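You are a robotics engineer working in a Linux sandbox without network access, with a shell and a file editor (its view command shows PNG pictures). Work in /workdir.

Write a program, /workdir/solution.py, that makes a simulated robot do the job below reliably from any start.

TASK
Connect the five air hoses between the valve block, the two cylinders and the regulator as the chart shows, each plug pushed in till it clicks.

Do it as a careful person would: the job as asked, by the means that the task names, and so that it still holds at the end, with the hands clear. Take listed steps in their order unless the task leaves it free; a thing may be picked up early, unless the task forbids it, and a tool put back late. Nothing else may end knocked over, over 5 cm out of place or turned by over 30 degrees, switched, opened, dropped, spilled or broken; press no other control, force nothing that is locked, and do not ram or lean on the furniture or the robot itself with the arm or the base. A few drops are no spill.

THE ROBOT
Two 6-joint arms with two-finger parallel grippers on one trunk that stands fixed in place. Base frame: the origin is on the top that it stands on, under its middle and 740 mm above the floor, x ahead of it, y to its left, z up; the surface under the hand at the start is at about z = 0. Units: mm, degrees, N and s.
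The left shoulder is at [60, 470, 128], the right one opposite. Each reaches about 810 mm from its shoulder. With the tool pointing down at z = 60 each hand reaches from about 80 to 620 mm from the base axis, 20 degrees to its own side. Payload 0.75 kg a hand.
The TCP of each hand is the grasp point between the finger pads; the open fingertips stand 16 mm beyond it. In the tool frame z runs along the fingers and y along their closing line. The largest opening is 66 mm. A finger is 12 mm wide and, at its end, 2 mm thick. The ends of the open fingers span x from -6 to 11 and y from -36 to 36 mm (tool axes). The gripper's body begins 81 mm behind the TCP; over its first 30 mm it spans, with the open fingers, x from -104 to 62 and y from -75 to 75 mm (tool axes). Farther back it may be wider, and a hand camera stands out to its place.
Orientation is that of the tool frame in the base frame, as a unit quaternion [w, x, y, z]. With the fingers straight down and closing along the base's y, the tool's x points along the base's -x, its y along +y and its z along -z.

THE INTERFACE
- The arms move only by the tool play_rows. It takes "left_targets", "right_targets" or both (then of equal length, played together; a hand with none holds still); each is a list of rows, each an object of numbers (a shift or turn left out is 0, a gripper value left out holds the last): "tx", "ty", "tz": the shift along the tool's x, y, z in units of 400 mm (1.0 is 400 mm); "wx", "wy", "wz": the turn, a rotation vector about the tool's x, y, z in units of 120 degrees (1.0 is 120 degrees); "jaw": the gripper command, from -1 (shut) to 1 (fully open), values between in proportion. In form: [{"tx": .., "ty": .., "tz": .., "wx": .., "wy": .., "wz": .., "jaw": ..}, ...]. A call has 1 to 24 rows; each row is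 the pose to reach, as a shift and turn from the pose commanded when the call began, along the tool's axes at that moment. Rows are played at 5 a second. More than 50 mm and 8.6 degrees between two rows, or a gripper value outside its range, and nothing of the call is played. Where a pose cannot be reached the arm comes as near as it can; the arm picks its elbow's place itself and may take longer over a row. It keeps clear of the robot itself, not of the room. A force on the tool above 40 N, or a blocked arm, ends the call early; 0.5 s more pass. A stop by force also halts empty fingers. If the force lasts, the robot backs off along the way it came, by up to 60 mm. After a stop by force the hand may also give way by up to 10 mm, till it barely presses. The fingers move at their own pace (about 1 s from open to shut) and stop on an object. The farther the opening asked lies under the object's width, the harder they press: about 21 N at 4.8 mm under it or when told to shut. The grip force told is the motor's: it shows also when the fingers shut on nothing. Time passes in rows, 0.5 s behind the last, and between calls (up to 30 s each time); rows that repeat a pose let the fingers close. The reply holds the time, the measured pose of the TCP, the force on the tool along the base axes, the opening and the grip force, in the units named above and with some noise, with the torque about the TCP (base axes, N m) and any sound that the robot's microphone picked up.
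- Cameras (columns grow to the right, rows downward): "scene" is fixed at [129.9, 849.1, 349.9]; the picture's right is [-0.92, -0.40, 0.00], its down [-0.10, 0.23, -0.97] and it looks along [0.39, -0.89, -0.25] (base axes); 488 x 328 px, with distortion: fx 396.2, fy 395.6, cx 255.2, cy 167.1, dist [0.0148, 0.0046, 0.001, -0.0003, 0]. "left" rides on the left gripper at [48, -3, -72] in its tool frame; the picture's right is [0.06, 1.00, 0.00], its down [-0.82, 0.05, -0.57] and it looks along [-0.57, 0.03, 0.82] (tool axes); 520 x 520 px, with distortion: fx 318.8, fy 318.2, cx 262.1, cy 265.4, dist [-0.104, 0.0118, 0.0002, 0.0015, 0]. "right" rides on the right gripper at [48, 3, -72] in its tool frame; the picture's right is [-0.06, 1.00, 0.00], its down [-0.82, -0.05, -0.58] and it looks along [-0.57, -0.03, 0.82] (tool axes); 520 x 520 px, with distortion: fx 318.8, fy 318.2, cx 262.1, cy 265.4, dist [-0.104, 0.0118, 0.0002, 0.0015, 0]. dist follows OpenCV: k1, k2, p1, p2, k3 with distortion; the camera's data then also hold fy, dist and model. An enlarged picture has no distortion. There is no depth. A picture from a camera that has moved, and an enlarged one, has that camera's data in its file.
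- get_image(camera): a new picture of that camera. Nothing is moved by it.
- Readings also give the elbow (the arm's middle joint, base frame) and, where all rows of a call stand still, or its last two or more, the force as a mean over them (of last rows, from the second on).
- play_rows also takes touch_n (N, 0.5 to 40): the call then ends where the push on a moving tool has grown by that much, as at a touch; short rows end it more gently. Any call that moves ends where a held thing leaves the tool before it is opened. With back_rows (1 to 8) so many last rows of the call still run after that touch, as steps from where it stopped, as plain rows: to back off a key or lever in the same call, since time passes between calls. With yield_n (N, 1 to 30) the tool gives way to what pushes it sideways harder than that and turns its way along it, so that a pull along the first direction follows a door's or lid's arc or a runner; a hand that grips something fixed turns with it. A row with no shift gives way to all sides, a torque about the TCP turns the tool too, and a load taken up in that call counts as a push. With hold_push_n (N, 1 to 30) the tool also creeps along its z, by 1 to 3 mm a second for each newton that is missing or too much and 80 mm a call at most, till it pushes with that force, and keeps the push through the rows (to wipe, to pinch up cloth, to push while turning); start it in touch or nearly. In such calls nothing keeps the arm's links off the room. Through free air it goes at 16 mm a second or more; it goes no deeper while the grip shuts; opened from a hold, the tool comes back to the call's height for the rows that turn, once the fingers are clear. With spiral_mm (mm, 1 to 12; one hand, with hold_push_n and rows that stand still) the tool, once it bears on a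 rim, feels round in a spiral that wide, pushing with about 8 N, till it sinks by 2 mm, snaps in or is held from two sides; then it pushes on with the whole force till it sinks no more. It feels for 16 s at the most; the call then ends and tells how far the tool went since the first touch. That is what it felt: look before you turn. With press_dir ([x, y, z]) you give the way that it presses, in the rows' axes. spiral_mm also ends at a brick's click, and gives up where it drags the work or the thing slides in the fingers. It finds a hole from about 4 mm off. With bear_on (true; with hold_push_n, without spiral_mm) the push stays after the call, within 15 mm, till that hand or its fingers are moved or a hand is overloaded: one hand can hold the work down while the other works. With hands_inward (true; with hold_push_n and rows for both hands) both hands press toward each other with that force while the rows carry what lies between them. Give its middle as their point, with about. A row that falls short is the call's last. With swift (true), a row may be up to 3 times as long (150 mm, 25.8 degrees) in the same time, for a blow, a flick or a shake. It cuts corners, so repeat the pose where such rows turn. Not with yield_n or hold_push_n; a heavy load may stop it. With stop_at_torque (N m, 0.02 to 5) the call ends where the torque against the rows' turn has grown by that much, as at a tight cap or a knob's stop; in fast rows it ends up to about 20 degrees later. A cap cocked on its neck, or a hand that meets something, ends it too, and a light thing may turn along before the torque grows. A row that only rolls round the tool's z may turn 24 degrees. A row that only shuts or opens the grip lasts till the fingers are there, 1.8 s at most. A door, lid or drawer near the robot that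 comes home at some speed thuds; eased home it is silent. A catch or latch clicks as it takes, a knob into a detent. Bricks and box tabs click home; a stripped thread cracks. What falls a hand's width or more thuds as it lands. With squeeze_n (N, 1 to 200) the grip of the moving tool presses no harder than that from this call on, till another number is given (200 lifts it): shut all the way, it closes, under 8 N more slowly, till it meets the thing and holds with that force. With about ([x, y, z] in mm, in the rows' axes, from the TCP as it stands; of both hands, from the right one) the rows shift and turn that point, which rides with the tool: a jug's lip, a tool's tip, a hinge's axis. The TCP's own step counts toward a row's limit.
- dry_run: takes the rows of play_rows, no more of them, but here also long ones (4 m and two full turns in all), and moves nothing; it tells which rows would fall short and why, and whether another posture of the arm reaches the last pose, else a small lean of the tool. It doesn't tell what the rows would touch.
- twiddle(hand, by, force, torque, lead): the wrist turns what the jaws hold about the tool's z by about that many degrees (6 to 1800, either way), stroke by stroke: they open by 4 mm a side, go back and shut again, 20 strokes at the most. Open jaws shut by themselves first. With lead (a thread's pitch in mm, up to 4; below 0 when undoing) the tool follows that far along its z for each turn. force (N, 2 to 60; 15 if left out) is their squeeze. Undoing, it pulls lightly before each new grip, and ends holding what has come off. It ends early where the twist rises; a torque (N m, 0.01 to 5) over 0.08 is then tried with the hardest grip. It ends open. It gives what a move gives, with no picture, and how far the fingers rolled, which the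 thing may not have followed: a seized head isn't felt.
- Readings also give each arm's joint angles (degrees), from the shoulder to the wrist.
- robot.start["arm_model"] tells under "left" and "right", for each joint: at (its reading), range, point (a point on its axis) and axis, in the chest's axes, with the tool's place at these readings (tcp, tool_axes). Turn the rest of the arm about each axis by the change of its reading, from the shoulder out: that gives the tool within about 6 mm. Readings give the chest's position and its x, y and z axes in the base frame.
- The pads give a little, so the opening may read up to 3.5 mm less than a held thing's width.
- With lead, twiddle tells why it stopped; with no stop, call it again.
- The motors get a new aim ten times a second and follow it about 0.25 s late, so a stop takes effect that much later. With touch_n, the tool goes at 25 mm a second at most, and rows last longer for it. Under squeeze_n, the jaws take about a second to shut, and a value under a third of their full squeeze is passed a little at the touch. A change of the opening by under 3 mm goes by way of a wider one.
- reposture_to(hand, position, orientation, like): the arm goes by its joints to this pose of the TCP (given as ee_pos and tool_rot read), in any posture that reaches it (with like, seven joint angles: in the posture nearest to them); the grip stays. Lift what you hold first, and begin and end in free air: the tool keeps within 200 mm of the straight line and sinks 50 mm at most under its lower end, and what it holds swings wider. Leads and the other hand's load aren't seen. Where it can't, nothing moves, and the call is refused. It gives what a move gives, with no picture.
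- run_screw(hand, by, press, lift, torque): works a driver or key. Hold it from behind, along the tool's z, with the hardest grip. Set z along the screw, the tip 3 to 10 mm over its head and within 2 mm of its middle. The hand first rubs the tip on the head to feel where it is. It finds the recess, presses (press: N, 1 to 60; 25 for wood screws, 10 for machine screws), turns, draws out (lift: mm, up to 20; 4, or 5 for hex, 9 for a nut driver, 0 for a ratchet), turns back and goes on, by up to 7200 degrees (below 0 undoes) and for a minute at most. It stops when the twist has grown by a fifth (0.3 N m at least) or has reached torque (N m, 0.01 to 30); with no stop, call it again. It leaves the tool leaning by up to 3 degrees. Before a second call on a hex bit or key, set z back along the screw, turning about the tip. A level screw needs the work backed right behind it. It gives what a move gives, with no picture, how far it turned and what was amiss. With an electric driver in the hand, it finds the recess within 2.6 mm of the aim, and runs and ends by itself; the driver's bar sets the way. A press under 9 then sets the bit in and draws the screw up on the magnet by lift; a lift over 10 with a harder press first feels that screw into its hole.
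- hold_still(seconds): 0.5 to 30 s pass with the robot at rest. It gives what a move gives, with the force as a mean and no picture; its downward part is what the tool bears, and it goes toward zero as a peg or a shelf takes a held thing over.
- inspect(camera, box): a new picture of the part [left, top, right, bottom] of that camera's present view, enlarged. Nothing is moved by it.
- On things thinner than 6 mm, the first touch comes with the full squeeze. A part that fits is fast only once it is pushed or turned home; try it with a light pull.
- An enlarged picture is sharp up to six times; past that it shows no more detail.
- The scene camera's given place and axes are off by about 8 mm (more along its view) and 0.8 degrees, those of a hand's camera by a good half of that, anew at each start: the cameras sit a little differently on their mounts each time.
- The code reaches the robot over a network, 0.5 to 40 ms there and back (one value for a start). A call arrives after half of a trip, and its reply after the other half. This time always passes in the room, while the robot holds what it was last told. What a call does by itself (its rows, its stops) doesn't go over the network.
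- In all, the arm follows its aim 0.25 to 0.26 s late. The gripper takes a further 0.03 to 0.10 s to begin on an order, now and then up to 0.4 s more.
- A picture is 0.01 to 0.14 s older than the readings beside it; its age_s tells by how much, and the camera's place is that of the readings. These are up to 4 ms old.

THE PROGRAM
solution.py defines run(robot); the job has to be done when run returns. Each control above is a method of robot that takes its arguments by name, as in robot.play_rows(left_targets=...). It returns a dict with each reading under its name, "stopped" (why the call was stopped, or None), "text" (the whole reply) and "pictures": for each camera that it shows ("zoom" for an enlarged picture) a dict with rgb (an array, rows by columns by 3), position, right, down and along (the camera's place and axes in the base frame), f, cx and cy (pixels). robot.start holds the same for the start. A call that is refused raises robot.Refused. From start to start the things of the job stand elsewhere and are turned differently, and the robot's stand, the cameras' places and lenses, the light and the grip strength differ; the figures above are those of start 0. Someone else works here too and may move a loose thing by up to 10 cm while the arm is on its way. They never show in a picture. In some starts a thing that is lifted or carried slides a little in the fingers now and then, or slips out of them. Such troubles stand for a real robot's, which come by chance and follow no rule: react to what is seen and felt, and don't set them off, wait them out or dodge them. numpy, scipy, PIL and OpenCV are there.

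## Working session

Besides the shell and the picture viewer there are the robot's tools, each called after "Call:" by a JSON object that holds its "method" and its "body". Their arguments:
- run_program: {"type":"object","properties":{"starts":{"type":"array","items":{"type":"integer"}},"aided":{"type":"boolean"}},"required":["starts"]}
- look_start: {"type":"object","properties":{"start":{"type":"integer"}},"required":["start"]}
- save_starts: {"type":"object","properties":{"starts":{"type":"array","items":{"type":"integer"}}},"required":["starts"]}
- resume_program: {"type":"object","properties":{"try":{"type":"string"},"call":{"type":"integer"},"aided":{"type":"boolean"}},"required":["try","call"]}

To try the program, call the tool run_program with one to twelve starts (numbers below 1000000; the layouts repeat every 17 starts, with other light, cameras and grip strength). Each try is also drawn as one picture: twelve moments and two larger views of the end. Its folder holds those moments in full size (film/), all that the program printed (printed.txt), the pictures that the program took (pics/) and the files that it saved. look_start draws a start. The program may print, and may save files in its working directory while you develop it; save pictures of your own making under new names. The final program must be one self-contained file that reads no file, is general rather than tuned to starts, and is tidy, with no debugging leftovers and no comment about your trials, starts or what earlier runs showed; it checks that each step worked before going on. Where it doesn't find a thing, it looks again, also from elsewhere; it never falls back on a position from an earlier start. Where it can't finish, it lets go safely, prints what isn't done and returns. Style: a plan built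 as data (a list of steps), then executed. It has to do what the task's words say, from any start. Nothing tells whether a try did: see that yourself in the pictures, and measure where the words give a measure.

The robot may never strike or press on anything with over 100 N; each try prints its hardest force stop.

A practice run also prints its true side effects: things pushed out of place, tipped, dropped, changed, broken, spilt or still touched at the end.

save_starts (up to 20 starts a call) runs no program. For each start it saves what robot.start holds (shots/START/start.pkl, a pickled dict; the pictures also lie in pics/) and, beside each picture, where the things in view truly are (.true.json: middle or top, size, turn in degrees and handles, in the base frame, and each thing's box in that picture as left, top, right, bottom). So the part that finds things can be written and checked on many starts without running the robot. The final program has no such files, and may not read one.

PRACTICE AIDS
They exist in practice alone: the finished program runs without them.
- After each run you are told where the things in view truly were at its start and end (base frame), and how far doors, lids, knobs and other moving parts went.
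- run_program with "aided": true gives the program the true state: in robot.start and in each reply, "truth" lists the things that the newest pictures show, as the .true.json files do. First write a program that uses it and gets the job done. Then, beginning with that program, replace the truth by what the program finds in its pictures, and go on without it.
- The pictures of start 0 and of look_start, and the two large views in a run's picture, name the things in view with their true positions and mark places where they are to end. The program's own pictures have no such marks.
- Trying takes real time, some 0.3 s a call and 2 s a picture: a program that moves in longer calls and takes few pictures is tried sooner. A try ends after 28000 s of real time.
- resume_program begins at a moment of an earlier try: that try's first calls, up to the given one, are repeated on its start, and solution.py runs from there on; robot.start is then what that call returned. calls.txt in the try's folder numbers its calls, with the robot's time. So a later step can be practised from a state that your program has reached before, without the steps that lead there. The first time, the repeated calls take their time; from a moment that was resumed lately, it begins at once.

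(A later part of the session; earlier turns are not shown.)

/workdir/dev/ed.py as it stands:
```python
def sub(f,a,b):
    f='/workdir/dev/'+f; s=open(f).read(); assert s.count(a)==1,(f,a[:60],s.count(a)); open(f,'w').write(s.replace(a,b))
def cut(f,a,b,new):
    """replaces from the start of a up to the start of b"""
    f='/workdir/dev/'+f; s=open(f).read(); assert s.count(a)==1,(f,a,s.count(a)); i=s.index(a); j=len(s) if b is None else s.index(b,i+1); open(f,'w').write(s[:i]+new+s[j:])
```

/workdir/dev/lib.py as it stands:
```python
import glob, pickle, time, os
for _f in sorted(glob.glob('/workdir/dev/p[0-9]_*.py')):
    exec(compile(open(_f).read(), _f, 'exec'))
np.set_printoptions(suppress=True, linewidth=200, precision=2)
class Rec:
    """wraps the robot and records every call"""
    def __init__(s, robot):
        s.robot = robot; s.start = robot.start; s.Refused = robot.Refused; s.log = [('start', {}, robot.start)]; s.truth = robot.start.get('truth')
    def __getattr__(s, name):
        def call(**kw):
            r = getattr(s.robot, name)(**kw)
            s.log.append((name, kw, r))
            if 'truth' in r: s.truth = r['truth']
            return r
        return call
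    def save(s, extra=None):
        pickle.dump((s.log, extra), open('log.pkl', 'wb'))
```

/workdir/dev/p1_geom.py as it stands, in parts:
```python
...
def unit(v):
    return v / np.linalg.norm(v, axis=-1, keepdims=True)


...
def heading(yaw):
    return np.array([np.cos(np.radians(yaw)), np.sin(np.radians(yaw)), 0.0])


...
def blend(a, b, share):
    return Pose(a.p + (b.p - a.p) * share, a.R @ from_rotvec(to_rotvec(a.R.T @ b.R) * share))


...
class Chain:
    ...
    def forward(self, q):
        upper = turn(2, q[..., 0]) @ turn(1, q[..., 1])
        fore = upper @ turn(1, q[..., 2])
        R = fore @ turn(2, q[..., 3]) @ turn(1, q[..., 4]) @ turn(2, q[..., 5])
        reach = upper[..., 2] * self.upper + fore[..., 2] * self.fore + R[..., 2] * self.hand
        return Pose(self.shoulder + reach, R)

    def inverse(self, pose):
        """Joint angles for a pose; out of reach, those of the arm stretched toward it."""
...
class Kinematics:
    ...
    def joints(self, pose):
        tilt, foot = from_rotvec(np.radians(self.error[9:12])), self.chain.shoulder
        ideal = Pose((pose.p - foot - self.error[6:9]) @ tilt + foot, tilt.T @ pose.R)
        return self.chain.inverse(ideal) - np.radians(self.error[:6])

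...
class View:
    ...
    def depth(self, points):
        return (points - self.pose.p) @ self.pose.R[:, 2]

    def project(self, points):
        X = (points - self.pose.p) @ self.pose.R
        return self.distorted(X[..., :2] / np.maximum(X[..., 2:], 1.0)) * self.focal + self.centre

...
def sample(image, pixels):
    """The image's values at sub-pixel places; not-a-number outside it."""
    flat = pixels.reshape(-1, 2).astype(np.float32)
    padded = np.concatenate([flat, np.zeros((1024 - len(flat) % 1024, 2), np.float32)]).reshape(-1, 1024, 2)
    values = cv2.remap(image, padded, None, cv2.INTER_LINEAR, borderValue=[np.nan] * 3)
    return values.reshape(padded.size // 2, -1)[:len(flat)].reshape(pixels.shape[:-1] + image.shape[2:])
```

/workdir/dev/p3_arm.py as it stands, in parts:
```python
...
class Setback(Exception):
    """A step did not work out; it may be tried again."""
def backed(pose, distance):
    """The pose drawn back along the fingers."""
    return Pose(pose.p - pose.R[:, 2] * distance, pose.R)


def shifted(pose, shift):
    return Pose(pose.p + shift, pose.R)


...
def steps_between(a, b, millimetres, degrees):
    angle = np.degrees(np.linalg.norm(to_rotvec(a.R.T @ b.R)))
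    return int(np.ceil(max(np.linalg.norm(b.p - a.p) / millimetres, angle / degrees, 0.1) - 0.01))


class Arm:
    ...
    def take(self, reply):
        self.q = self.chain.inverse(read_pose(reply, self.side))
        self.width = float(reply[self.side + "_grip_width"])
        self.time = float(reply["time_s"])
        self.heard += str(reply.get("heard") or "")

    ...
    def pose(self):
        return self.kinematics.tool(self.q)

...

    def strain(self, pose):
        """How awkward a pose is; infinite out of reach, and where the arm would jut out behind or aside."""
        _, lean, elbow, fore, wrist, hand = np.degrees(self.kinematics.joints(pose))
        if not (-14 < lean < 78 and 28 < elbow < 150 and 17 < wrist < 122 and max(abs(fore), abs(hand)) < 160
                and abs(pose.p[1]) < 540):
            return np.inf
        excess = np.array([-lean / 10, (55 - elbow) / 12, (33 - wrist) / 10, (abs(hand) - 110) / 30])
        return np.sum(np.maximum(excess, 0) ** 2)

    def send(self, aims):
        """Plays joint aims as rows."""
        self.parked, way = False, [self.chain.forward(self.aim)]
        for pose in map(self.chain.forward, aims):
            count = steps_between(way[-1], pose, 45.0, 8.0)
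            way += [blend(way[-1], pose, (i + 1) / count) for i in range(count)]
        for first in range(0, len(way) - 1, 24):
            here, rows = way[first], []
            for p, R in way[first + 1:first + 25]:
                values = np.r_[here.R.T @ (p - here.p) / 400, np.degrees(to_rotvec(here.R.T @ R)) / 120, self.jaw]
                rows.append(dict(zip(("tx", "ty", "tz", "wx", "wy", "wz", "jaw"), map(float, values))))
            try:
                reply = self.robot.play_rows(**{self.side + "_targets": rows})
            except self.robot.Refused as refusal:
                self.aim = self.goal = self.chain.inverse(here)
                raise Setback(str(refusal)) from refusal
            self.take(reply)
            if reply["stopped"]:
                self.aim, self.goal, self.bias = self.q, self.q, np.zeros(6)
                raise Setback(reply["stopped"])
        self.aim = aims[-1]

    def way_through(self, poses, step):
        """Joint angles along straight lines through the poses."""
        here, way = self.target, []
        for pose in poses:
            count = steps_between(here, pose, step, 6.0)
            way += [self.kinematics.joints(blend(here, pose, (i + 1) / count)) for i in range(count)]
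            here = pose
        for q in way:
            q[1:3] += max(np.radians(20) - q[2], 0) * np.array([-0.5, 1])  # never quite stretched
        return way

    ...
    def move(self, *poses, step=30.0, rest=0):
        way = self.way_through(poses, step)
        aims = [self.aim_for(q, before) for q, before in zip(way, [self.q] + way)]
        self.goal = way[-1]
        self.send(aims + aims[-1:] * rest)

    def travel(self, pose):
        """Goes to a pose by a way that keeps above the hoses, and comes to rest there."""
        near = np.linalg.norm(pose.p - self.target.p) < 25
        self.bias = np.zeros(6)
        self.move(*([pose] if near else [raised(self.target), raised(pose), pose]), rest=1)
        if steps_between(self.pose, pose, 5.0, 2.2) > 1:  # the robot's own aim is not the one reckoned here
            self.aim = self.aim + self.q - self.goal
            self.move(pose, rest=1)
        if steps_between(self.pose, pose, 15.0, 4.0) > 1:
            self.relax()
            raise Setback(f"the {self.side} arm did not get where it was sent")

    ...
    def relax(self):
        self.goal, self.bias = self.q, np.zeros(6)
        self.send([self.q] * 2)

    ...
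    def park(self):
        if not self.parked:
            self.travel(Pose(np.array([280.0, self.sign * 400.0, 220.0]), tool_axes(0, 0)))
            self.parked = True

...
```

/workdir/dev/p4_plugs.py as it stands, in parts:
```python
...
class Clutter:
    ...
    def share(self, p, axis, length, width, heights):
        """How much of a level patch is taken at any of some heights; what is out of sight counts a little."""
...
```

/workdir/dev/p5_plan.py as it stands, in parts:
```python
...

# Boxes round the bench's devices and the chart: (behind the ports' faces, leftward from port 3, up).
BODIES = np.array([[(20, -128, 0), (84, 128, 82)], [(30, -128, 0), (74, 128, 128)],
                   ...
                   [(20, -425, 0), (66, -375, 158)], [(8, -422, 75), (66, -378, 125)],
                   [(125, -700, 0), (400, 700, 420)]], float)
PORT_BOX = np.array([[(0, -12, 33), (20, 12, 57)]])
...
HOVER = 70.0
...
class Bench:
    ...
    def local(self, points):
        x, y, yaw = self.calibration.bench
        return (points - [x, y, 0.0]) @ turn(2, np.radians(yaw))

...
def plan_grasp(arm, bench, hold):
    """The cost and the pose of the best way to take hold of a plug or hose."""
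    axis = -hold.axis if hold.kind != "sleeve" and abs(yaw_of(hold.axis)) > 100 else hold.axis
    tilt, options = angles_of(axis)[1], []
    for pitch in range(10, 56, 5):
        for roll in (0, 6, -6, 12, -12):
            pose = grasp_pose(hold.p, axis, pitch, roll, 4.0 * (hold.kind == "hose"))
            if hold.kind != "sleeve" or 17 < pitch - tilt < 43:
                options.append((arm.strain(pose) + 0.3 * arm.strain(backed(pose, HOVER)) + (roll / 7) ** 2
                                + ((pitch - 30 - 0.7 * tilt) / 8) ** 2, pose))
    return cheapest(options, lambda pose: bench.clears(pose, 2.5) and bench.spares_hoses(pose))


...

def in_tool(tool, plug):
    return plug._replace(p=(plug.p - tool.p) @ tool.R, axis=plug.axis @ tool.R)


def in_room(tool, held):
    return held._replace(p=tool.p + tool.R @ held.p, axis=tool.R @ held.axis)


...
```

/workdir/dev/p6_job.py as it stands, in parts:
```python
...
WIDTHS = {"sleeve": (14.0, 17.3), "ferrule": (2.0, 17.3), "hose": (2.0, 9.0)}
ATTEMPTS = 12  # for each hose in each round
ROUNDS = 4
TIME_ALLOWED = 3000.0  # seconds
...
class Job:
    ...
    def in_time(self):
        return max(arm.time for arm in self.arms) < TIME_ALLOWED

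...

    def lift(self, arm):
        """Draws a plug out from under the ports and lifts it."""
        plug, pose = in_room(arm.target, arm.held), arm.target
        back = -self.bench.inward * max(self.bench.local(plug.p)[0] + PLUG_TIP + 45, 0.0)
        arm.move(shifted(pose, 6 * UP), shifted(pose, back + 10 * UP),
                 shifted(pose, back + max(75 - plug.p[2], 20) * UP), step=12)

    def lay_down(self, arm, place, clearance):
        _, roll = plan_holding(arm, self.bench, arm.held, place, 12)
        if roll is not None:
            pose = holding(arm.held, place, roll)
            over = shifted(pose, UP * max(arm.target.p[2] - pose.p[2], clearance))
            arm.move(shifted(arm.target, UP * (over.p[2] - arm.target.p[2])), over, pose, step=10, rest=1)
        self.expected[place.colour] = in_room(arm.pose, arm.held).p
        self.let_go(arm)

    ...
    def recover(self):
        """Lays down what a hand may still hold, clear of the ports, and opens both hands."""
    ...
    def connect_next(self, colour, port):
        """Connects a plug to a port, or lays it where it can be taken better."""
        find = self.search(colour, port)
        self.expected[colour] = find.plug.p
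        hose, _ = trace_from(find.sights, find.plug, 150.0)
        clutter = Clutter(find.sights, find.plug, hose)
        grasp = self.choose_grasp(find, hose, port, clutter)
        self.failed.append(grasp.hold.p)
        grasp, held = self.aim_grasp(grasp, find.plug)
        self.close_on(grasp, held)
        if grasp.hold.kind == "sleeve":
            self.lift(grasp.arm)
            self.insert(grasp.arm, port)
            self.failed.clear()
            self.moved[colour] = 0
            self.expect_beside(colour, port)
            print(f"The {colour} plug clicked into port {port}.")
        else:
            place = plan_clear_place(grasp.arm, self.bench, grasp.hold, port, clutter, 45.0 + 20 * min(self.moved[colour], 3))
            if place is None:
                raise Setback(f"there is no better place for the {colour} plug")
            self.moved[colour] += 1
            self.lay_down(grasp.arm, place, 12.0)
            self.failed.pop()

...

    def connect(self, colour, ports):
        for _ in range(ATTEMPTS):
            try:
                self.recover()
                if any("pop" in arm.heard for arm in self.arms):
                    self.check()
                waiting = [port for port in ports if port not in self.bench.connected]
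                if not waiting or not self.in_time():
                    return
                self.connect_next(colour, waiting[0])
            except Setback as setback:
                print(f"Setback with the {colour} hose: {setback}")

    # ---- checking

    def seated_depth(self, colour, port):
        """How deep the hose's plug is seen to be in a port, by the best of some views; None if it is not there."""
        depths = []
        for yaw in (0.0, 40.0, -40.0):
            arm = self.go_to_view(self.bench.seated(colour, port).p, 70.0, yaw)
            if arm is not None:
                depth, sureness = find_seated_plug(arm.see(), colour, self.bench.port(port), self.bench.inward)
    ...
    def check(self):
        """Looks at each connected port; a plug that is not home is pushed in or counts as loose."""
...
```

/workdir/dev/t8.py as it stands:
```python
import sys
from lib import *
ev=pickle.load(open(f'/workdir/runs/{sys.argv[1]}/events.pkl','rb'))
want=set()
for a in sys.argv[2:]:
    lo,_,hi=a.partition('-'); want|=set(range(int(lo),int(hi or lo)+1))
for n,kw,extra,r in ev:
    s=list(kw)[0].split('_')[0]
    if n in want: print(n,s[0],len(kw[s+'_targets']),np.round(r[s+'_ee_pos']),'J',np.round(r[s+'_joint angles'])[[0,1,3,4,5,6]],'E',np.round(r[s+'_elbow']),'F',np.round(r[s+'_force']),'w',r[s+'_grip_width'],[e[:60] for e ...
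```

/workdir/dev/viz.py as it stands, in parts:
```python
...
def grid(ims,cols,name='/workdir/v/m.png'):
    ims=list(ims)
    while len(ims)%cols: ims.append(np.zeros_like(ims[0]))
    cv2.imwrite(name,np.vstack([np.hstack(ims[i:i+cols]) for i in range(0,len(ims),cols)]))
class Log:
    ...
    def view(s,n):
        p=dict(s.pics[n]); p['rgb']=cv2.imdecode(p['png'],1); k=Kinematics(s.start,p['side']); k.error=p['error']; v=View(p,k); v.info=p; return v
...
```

View /workdir/runs/018_start0/film.png

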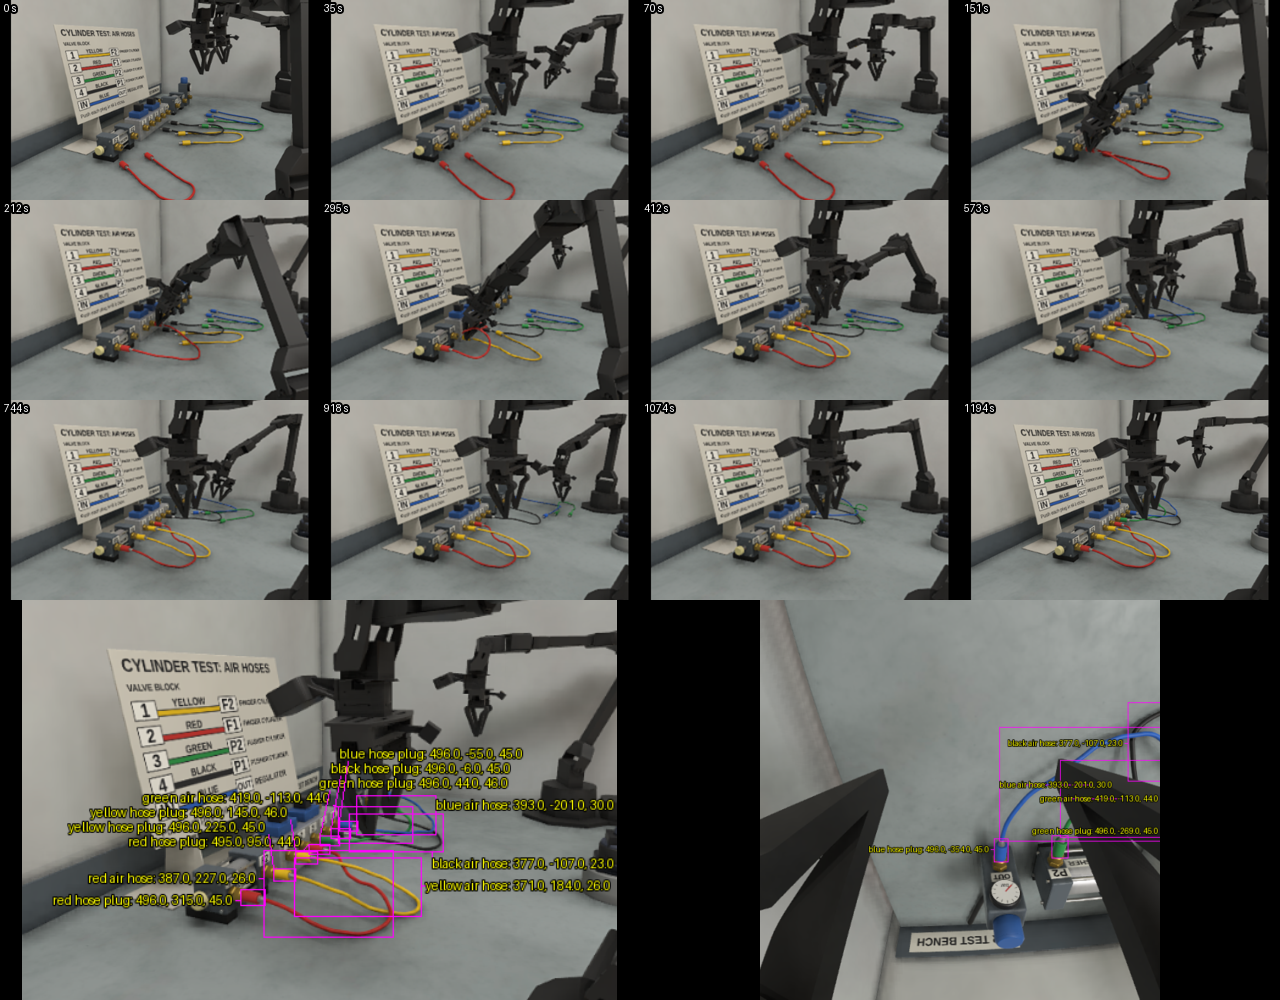

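```bash
cd /workdir/dev; cat > t9.py <<'P'
import sys
from lib import *
for d in sys.argv[1:]:
    ev=pickle.load(open(f'/workdir/runs/{d}/events.pkl','rb'))
    out=[]
    for s in SIDES:
        E=[(r[s+'_joint angles'][1],n,r[s+'_elbow'],r[s+'_ee_pos']) for n,kw,extra,r in ev if s+'_targets' in kw]
        e=min(E); out.append(f'{s[0]} minJ1 {e[0]:.0f} @{e[1]} E{np.round(e[2][:2])} at {np.round(e[3])} max|Ey| {max(abs(x[2][1]) for x in E):.0f} max|y| {max(abs(x[3][1]) for x in E):.0f}')
    print(d[4:],*out,'leant',sum('leant' in l for e in ev for l in e[2]))
P
python3 t9.py 018_start{0,1,2,3,4,5,6,7,8,9,10,15}; cat show.py viz.py | head -60; python3 t8.py 018_start5 516-528 | cut -c1-200;  python3 t8.py 018_start10 616-630 | cut -c1-200
```

```text
start0 l minJ1 -25 @23 E[-11. 489.] at [281. 402. 222.] max|Ey| 493 max|y| 402 r minJ1 -26 @846 E[ -11. -492.] at [ 284. -400.  222.] max|Ey| 526 max|y| 404 leant 18
start1 l minJ1 -25 @587 E[ -9. 491.] at [278. 400. 222.] max|Ey| 492 max|y| 402 r minJ1 -25 @51 E[ -12. -491.] at [ 282. -398.  221.] max|Ey| 492 max|y| 399 leant 0
start2 l minJ1 -25 @468 E[-11. 489.] at [290. 385. 216.] max|Ey| 491 max|y| 400 r minJ1 -26 @654 E[ -12. -493.] at [ 278. -408.  224.] max|Ey| 493 max|y| 467 leant 0
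start3 l minJ1 -26 @23 E[-11. 488.] at [277. 398. 222.] max|Ey| 494 max|y| 409 r minJ1 -28 @586 E[ -27. -495.] at [ 294. -425.   94.] max|Ey| 495 max|y| 452 leant 0
start4 l minJ1 -25 @458 E[-11. 496.] at [279. 404. 216.] max|Ey| 496 max|y| 405 r minJ1 -25 @1 E[ -12. -492.] at [ 278. -400.  222.] max|Ey| 493 max|y| 434 leant 0
start5 l minJ1 -24 @22 E[ -8. 492.] at [281. 399. 221.] max|Ey| 492 max|y| 404 r minJ1 -26 @595 E[ -12. -496.] at [ 281. -401.  225.] max|Ey| 496 max|y| 401 leant 0
start6 l minJ1 -25 @23 E[-13. 492.] at [278. 403. 220.] max|Ey| 493 max|y| 403 r minJ1 -25 @636 E[  -7. -490.] at [ 275. -408.  225.] max|Ey| 491 max|y| 419 leant 0
start7 l minJ1 -26 @490 E[-12. 495.] at [288. 395. 218.] max|Ey| 495 max|y| 402 r minJ1 -25 @1 E[  -9. -492.] at [ 280. -400.  222.] max|Ey| 494 max|y| 438 leant 0
start8 l minJ1 -25 @459 E[ -9. 487.] at [278. 397. 218.] max|Ey| 492 max|y| 402 r minJ1 -25 @52 E[  -8. -488.] at [ 273. -398.  222.] max|Ey| 491 max|y| 402 leant 0
start9 l minJ1 -25 @23 E[-12. 489.] at [279. 403. 221.] max|Ey| 489 max|y| 403 r minJ1 -26 @558 E[ -14. -492.] at [ 281. -401.  226.] max|Ey| 494 max|y| 401 leant 0
start10 l minJ1 -25 @25 E[-10. 492.] at [279. 400. 220.] max|Ey| 494 max|y| 408 r minJ1 -43 @547 E[ -82. -549.] at [ 254. -414.   94.] max|Ey| 549 max|y| 463 leant 0
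start15 l minJ1 -25 @23 E[-13. 490.] at [277. 401. 222.] max|Ey| 495 max|y| 401 r minJ1 -25 @52 E[  -7. -491.] at [ 276. -405.  221.] max|Ey| 492 max|y| 408 leant 0
import sys; sys.path.insert(0,'/workdir/dev')
from viz import *
# show.py cols size run:n,n,n run:n,n
ims=[]
for a in sys.argv[3:]:
    r,ns=a.split(':'); L=Log(r); ims+=[L.draw(int(n),int(sys.argv[2])) for n in ns.split(',')]
grid(ims,int(sys.argv[1]))
from lib import *
def load004(s):
    log=pickle.load(open(f'/workdir/runs/004_start{s}/log.pkl','rb')); err,bench=pickle.load(open('/workdir/dev/cal004.pkl','rb'))[s]
    st=log[0]['r']; kin={k:Kinematics(st,k) for k in SIDES}
    for k in kin: kin[k].error=err[k]
    views={k:[View(e['r']['pictures'][k],kin[k]) for e in log if e['kind']=='pic' and e['cam']==k] for k in SIDES}
    return st,views,bench
def crop(view,like,plug,half=32,S=260,ferrule=False,label=''):
    c=view.project(plug.p); r=half*view.focal[0]/view.depth(plug.p); k=S/(2*r)
    M=np.array([[-k,0,S/2+k*c[0]],[0,-k,S/2+k*c[1]]])
    a=cv2.warpAffine(view.rgb[...,::-1],M,(S,S),flags=cv2.INTER_CUBIC); b=cv2.cvtColor(cv2.warpAffine((np.clip(np.nan_to_num(like,nan=.2)/1.3,0,1)*255).astype(np.uint8),M,(S,S)),cv2.COLOR_GRAY2BGR)
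    o=outline(view,plug.p,plug.axis); px=o.pixels[o.shown]; e,_,f,_=find_edges(like,o,1.0)
    for im in (a,b):
        for p in px: cv2.circle(im,tuple(np.round((M@[*p,1])*16).astype(int).tolist()),20,(255,0,255),-1,cv2.LINE_AA,4)
    for p in e[f]: cv2.circle(b,tuple(np.round((M@[*p,1])*16).astype(int).tolist()),20,(0,200,0),-1,cv2.LINE_AA,4)
    cv2.putText(a,label,(2,12),0,0.42,(255,255,0),1)
    return np.vstack([a,b])
def grid(ims,cols,name='/workdir/v/m.png'):
    ims=list(ims)
    while len(ims)%cols: ims.append(np.zeros_like(ims[0]))
    cv2.imwrite(name,np.vstack([np.hstack(ims[i:i+cols]) for i in range(0,len(ims),cols)]))
class Log:
    def __init__(s,run):
        f=glob.glob(f'/workdir/runs/{run}*/log.pkl')[0]; s.start,s.pics,s.tab=pickle.load(open(f,'rb'))
    def view(s,n):
        p=dict(s.pics[n]); p['rgb']=cv2.imdecode(p['png'],1); k=Kinematics(s.start,p['side']); k.error=p['error']; v=View(p,k); v.info=p; return v
    def eye(s,side):
        e=Eye.__new__(Eye); e.table,e.fingers=s.tab[side]; return e
    def draw(s,n,S=390,marks=True):
        n=max(k for k in s.pics if k<=n); v=s.view(n); im=v.rgb[...,::-1].copy()
        if marks:
            for p,sh in v.info.get('found',[]):
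                o=outline(v,p[1],p[2])
                for q in o.pixels[o.shown]: cv2.circle(im,tuple(np.round(q*16).astype(int).tolist()),18,(255,0,255),-1,cv2.LINE_AA,4)
        im=cv2.resize(np.rot90(im,2).copy(),(S,S),interpolation=cv2.INTER_AREA); cv2.putText(im,str(n),(3,14),0,.5,(255,0,255),1); return im
516 r 1 [ 416. -241.   41.] J [ 36.   9. 121. -18.  24.  16.] E [ 145. -408.  414.] F [-6. -4.  1.] w 25.9 []
517 r 2 [ 419. -239.   35.] J [ 36.  11. 121. -18.  23.  17.] E [ 152. -402.  413.] F [-4. -4.  2.] w 25.9 []
518 r 2 [ 422. -238.   29.] J [ 36.  12. 120. -18.  23.  17.] E [ 158. -402.  406.] F [-6. -4.  2.] w 25.8 []
519 r 2 [ 424. -236.   24.] J [ 36.  13. 120. -19.  22.  18.] E [ 161. -398.  408.] F [-6. -5.  5.] w 26.1 []
520 r 2 [ 426. -236.   25.] J [ 36.  13. 120. -21.  21.  19.] E [ 161. -398.  408.] F [-3. -3.  3.] w 15.2 []
521 r 7 [ 422. -238.   87.] J [ 36.   5. 116. -15.  34.  12.] E [ 131. -416.  422.] F [-0.  1. -8.] w 15.9 []
522 r 10 [ 483. -128.   74.] J [ 46.  31.  79. -25.  56.  68.] E [ 201. -320.  357.] F [-4. -7. -0.] w 15.8 ['stopped in row 10 (right hand): the arm was blocked; the com']
523 r 14 [ 425. -126.   33.] J [ 52.  28.  94. -32.  49.  81.] E [ 178. -315.  365.] F [ 2. -3.  6.] w 15.8 []
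524 r 2 [ 426. -128.   32.] J [ 52.  28.  94. -32.  48.  81.] E [ 179. -318.  364.] F [ 2. -2.  7.] w 24.8 []
525 r 3 [ 415. -129.   54.] J [ 53.  25.  94. -30.  52.  80.] E [ 169. -326.  377.] F [ 6. -1. -4.] w 24.9 []
526 r 2 [ 384. -116.   95.] J [ 57.  20.  94. -29.  58.  79.] E [ 146. -338.  392.] F [ 0.  0. -5.] w 26.5 []
527 r 1 [ 378. -111.   97.] J [ 58.  19.  93. -29.  58.  79.] E [ 140. -340.  393.] F [ 0.  1. -5.] w 65.6 []
528 r 13 [ 418. -132.  159.] J [44. 26. 66. -2. 86.  2.] E [ 194. -339.  373.] F [-6. -6. -3.] w 65.6 []
616 r 2 [ 376. -326.   22.] J [ 24.   2. 135.   1.  22.  -6.] E [ 124. -445.  429.] F [ 3.  3. -4.] w 25.5 []
617 r 2 [ 376. -328.   22.] J [ 24.   2. 135.   1.  23.  -6.] E [ 124. -445.  429.] F [-0.  0.  0.] w 15.5 []
618 r 7 [ 373. -330.   84.] J [ 24.  -7. 130.   0.  38.  -5.] E [  78. -458.  433.] F [  0.   2. -10.] w 15.5 []
619 r 9 [ 411. -204.   77.] J [ 45.  15. 102. -22.  54.  61.] E [ 158. -375.  403.] F [-10. -27.  -3.] w 15.4 []
620 r 6 [ 420. -194.   51.] J [ 45.  19. 102. -22.  50.  61.] E [ 169. -359.  390.] F [-10. -24.   1.] w 15.4 []
623 r 2 [ 422. -192.   49.] J [ 45.  20. 101. -22.  50.  61.] E [ 171. -360.  391.] F [-14. -26.   2.] w 15.4 []
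624 r 2 [ 430. -194.   52.] J [ 44.  20. 100. -22.  51.  60.] E [ 176. -357.  390.] F [-4. -7.  2.] w 15.4 ['stopped in row 2 (right hand): the force on the tool passed ']
625 r 11 [ 379. -197.   28.] J [ 49.  15. 114. -29.  41.  74.] E [ 150. -364.  402.] F [ 2. -4.  6.] w 15.4 []
626 r 2 [ 378. -196.   27.] J [ 49.  15. 114. -29.  40.  74.] E [ 148. -365.  401.] F [ 0. -4.  5.] w 25.4 []
627 r 3 [ 367. -196.   53.] J [ 50.  11. 114. -27.  45.  72.] E [ 136. -380.  409.] F [ 6. -1. -6.] w 25.9 []
628 r 2 [ 338. -186.   94.] J [ 55.   5. 113. -24.  52.  71.] E [ 111. -399.  420.] F [-0.  1. -6.] w 26.5 ['heard: pop']
629 r 1 [ 338. -187.   95.] J [ 55.   5. 113. -24.  52.  71.] E [ 111. -399.  420.] F [-0. -0. -6.] w 66.1 []
630 r 12 [ 278. -394.  214.] J [ 19. -25. 117.  -0.  86.  16.] E [ -12. -495.  426.] F [-2.  0. -4.] w 66.1 []
```

```bash
cd /workdir/dev; cat > t10.py <<'P'
import sys
from viz import *
ims=[]
for d in sys.argv[1:]:
    L=Log(d+'/'[:0]) if False else None
    L=Log.__new__(Log); L.start,L.pics,L.tab=pickle.load(open(f'/workdir/runs/{d}/log.pkl','rb'))
    ns=[n for n in L.pics if L.pics[n].get('bench') is not None and L.pics[n]['side']=='right' and 'dist' in L.pics[n]]
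    b=L.pics[ns[-1]]['bench']
    vs=sorted([L.view(n) for n in ns],key=lambda v:v.pose.p[1]-v.pose.p[2]*1.2)[:3]
    xs,ys=np.meshgrid(np.arange(200,-420,-2.5),np.arange(-250,-900,-2.5),indexing='ij')
    P=np.stack([xs+b[0],ys+b[1],0*xs],-1); im=np.zeros(P.shape,np.float32)
    for v in vs[::-1]:
        px=v.project(P); s=sample(v.rgb.astype(np.float32),px); f=sample(np.where(L.tab['right'][1],np.nan,0).astype(np.float32),px)
        ok=np.isfinite(s[...,0])&np.isfinite(f)&(v.depth(P)>20); im[ok]=s[ok]
    im=im[...,::-1].astype(np.uint8).copy()
    for y in (-500,-600,-700): cv2.line(im,(int((-250-y)/2.5),0),(int((-250-y)/2.5),20),(255,0,255))
    cv2.putText(im,f'{d[9:]} y{b[1]:.0f}',(3,240),0,.5,(255,0,255),1); ims.append(im)
grid(ims,4)
P
python3 t10.py 018_start{0,1,2,3,4,5,6,7,8,9,10,15}
```

```text
(no output)
```

View /workdir/v/m.png

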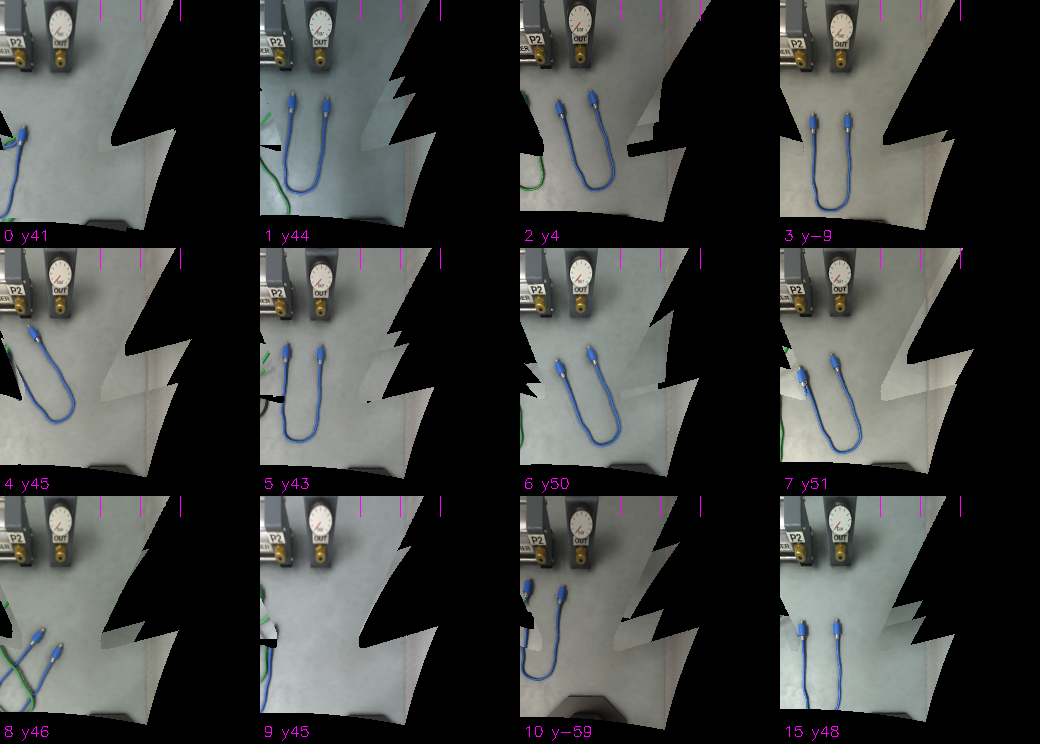

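```bash
cd /workdir/dev; sed -i "s|glob.glob(f'/workdir/runs/{run}\*/log.pkl')\[0\]|f'/workdir/runs/{run}/log.pkl'|" viz.py; python3 show.py 4 330 018_start10:500,598,607,621,658,687,696,713 018_start5:477,503,511,530
```

```text
(no output)
```

View /workdir/v/m.png

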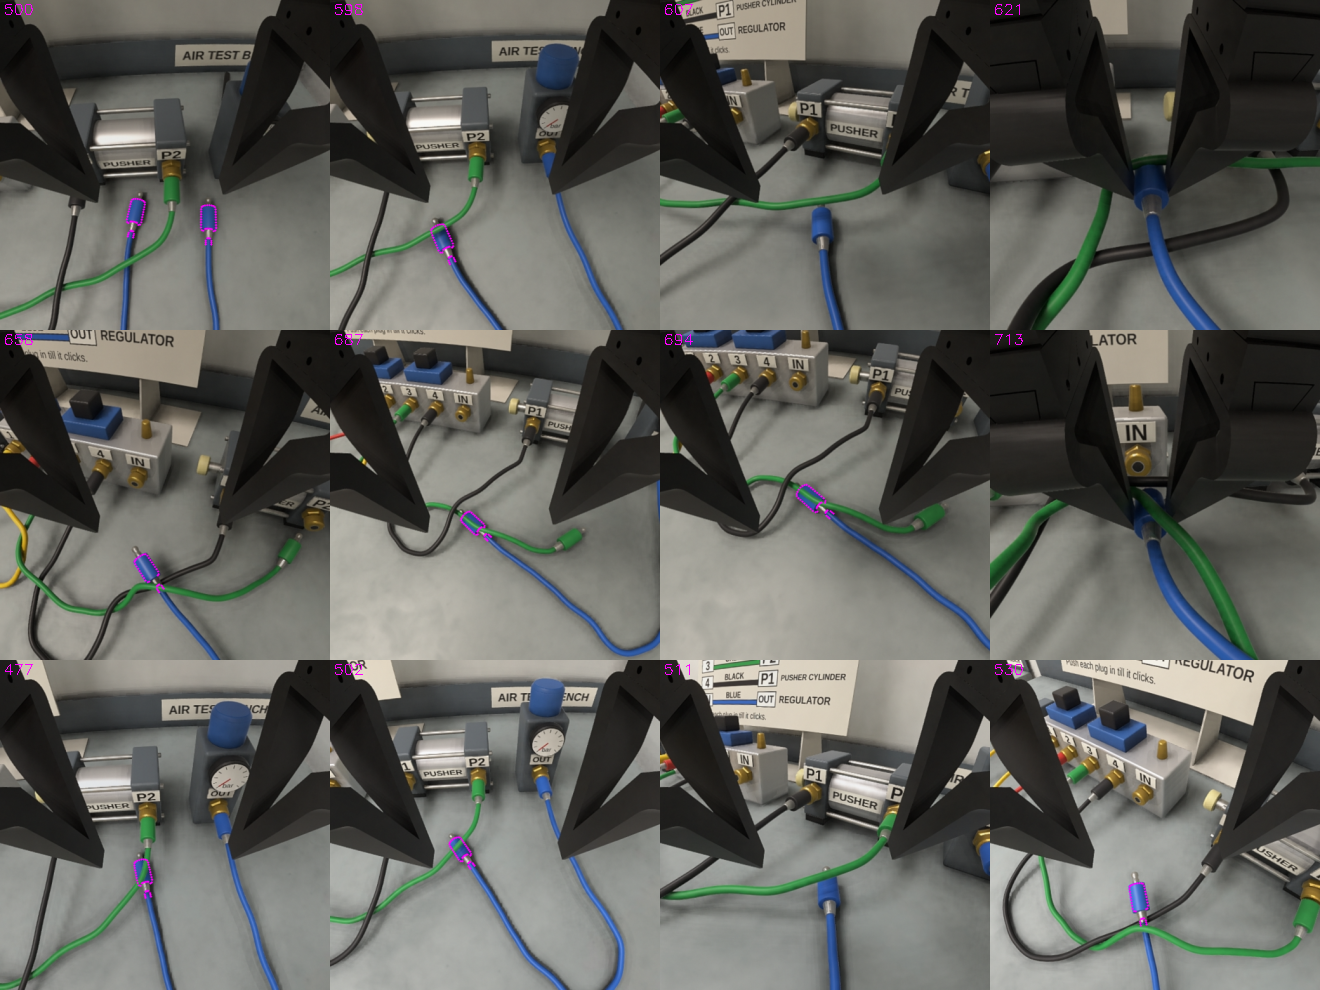

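```bash
cd /workdir/dev; python3 show.py 4 330 018_start0:58,402,433,462,489,518,547,576,603,646,718,767; ./tr.sh 018_start0 | sed -n '/^P1r/,$p' | grep -v "^A view" | cut -c1-130
```

```text
P1r 4r OUTr [408] gre 376,-118,8 64,1 >P2 R ferrule22 c0.1 p25 w7.5 [423]NOTE right hand out of reach, approached as far as the ar
[440] gre 382,-208,9 47,0 >P2 R hose36 c4.8 p20 !something keeps the fingers from the green plug
[469] gre 385,-204,9 47,-1 >P2 R ferrule22 c2.7 p20 w7.5 [485] laid down 370,-285
[496] gre 407,-261,9 29,0 >P2 R ferrule22 c4.8 p20 w7.5 [516] laid down 303,-271
[525] gre 386,-224,9 39,1 >P2 R ferrule22 c6.7 p20 w7.9 [545]THUD [545] laid down 265,-238
[554] gre 270,-213,9 75,1 >P2 R s c6.0 p31 !something keeps the fingers from the green plug
[583] gre 238,-207,9 61,0 >P2 R hose36 c0.0 p21 [584]NOTE the right upper arm leant on something, up to 7 N w4.9 [599] laid down 3
[610] gre 370,-274,10 21,-4 >P2 R hose36 c0.4 p21 w5.0 [626]NONE STOP stopped in row 3 (right hand): the arm was blocked (upper ar
[653] blu 301,-210,9 75,0 >IN R s c0.0 p31 OK
 [704] seated black depth 11.6 share 0.80
plan P2+3 OUT+IN
P2r 3r  [841] seated black depth 11.6 share 0.80
All five hoses are connected.
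```

View /workdir/v/m.png

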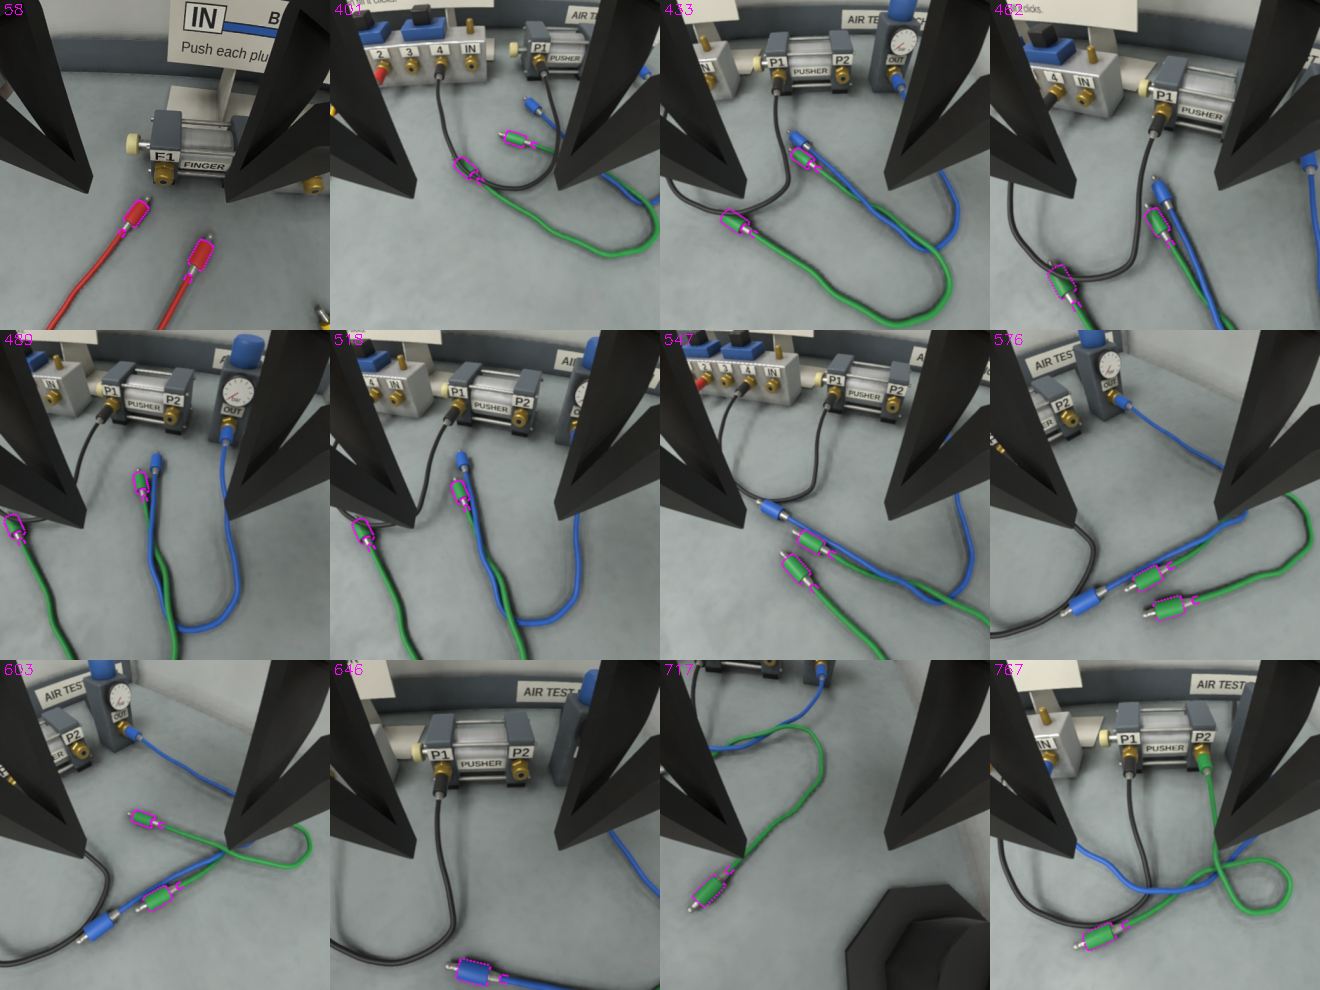

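```bash
cd /workdir/dev; mkdir -p old/v18; cp p?_*.py tracer.py old/v18/; python3 - <<'P'
from ed import *
# --- arm
sub('p3_arm.py',"""        self.time = float(reply["time_s"])
""","""        self.time, self.readings = float(reply["time_s"]), reply[self.side + "_joint angles"]
""")
cut('p3_arm.py',"    def strain(self, pose):","    def send(self","""    def juts_out(self, q):
        \"\"\"Whether the elbow stands far behind the arm's foot or outside of it, where a wall may be.\"\"\"
        return q[1] < 0 and (q[1] < np.radians(-14) or self.sign * np.sin(q[0]) * np.sin(q[1]) * self.chain.upper > 22)

    def upright(self, pose):
        \"\"\"The pose, moved away from the arm's foot till the elbow does not jut out.\"\"\"
        q = self.kinematics.joints(pose)
        return self.upright(shifted(pose, 3 * heading(np.degrees(q[0])))) if self.juts_out(q) else pose

    def strain(self, pose):
        \"\"\"How awkward a pose is; infinite if the arm is not to take it.\"\"\"
        q = self.kinematics.joints(pose)
        _, lean, elbow, fore, wrist, hand = np.degrees(q)
        if self.juts_out(q) or not (lean < 78 and 28 < elbow < 150 and 17 < wrist < 122
                                    and max(abs(fore), abs(hand)) < 160 and abs(pose.p[1]) < 540):
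            return np.inf
        excess = np.array([-lean / 10, (55 - elbow) / 12, (33 - wrist) / 10, (abs(hand) - 110) / 30])
        return np.sum(np.maximum(excess, 0) ** 2)

    def order(self, control, **arguments):
        \"\"\"Calls one of the robot's controls that moves this arm.\"\"\"
        try:
            reply = getattr(self.robot, control)(**arguments)
        except self.robot.Refused as refusal:
            self.goal = self.aim
            raise Setback(str(refusal)) from refusal
        self.take(reply)
        if reply["stopped"]:
            self.aim, self.goal, self.bias = self.q, self.q, np.zeros(6)
            raise Setback(reply["stopped"])

""")
cut('p3_arm.py',"""            try:
                reply = self.robot.play_rows""","    def way_through","""            self.order("play_rows", **{self.side + "_targets": rows})
            self.aim = self.chain.inverse(way[first + len(rows)])

    def reset_aim(self):
        \"\"\"Tells the goal in absolute terms: rows go by the robot's own aim, which strays where one falls short.\"\"\"
        p, R = self.chain.forward(self.goal)
        self.order("reposture_to", hand=self.side, position=p.tolist(), like=[float(angle) for angle in self.readings],
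                   orientation=np.roll(Rotation.from_matrix(R).as_quat(), 1).tolist())
        self.aim = self.goal

""")
sub('p3_arm.py',"way += [self.kinematics.joints(blend(here, pose, (i + 1) / count)) for i in range(count)]",
"way += [self.kinematics.joints(self.upright(blend(here, pose, (i + 1) / count))) for i in range(count)]")
cut('p3_arm.py',"        if steps_between(self.pose, pose, 5.0","            self.relax()","""        if steps_between(self.pose, self.target, 10.0, 2.2) > 1:
            self.reset_aim()
        if steps_between(self.pose, self.target, 20.0, 4.0) > 1:
""")
sub('p3_arm.py',"np.array([280.0, self.sign * 400.0, 220.0])","np.array([300.0, self.sign * 400.0, 220.0])")
# --- plan
sub('p5_plan.py',"# Boxes round the bench's devices and the chart:","# Boxes round the bench's devices, its chart and its side wall:")
sub('p5_plan.py',"[(125, -700, 0), (400, 700, 420)]], float)","[(125, -700, 0), (400, 700, 420)], [(-700, -800, 0), (400, -605, 900)]], float)")
sub('p5_plan.py',"0.3 * arm.strain(backed(pose, HOVER)) + (roll / 7) ** 2\n                                + ((pitch","0.3 * arm.strain(arm.upright(backed(pose, HOVER)))\n                                + (roll / 7) ** 2 + ((pitch")
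sub('p5_plan.py',"""def in_tool(tool, plug):""","""def lies_under(clutter, plug):
    \"\"\"Whether a hose passes over a plug's front, so that lifting the plug would scoop it up.\"\"\"
    return clutter.share(plug.p + 12 * plug.axis, plug.axis, 50, 24, plug.p[2] + np.arange(4, 50, 5)) > 0.04


def in_tool(tool, plug):""")
# --- job
sub('p6_job.py',"ATTEMPTS = 12  # for each hose in each round\nROUNDS = 4","ATTEMPTS = 4  # on one plug, before the next hose has its turn\nROUNDS = 6")
cut('p6_job.py',"    def lift(self, arm):","    def lay_down","""    def lift(self, arm, covered):
        \"\"\"Draws a plug out from under other hoses and the ports, and lifts it.\"\"\"
        plug, pose = in_room(arm.target, arm.held), arm.target
        out = -50.0 * covered * unit(plug.axis * [1, 1, 0])
        back = out - self.bench.inward * max(self.bench.local(plug.p + out)[0] + PLUG_TIP + 45, 0.0)
        arm.move(shifted(pose, 4 * UP), shifted(pose, out + 5 * UP), shifted(pose, back + 10 * UP),
                 shifted(pose, back + max(75 - plug.p[2], 20) * UP), step=12)

""")
sub('p6_job.py',"self.lift(grasp.arm)","self.lift(grasp.arm, lies_under(clutter, find.plug))")
cut('p6_job.py',"    def connect(self, colour, ports):","    # ---- checking","""    def connect(self, colour, port):
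        for _ in range(ATTEMPTS):
            try:
                self.recover()
                if self.heard_pop():
                    self.check()
                if port in self.bench.connected or not self.in_time():
                    return
                self.connect_next(colour, port)
            except Setback as setback:
                print(f"Setback with the {colour} hose: {setback}")

""")
P
grep -n "steps.append" -B8 -A3 p6_job.py
```

```text
103-        """The steps that are left. A hose that lies on another near its plugs comes before that one."""
104-        waiting = [colour for colour in CHART if self.bench.open_ports(colour)]
105-        loose = [colour for colour in waiting if len(self.bench.open_ports(colour)) == 2]
106-        ahead, steps = self.crossings(loose) if len(loose) > 1 else {}, []
107-        while waiting:
108-            colour = min(waiting, key=lambda lower: sum(ahead.get((upper, lower), 0) > ahead.get((lower, upper), 0)
109-                                                        for upper in waiting))
110-            waiting.remove(colour)
111:            steps.append((Job.connect, colour, [port for port in CHART[colour] if port != LAST_PORT]))
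112-        return steps + [(Job.connect, colour_of(LAST_PORT), CHART[colour_of(LAST_PORT)]), (Job.check,)]
113-
114-    # ---- finding plugs
```

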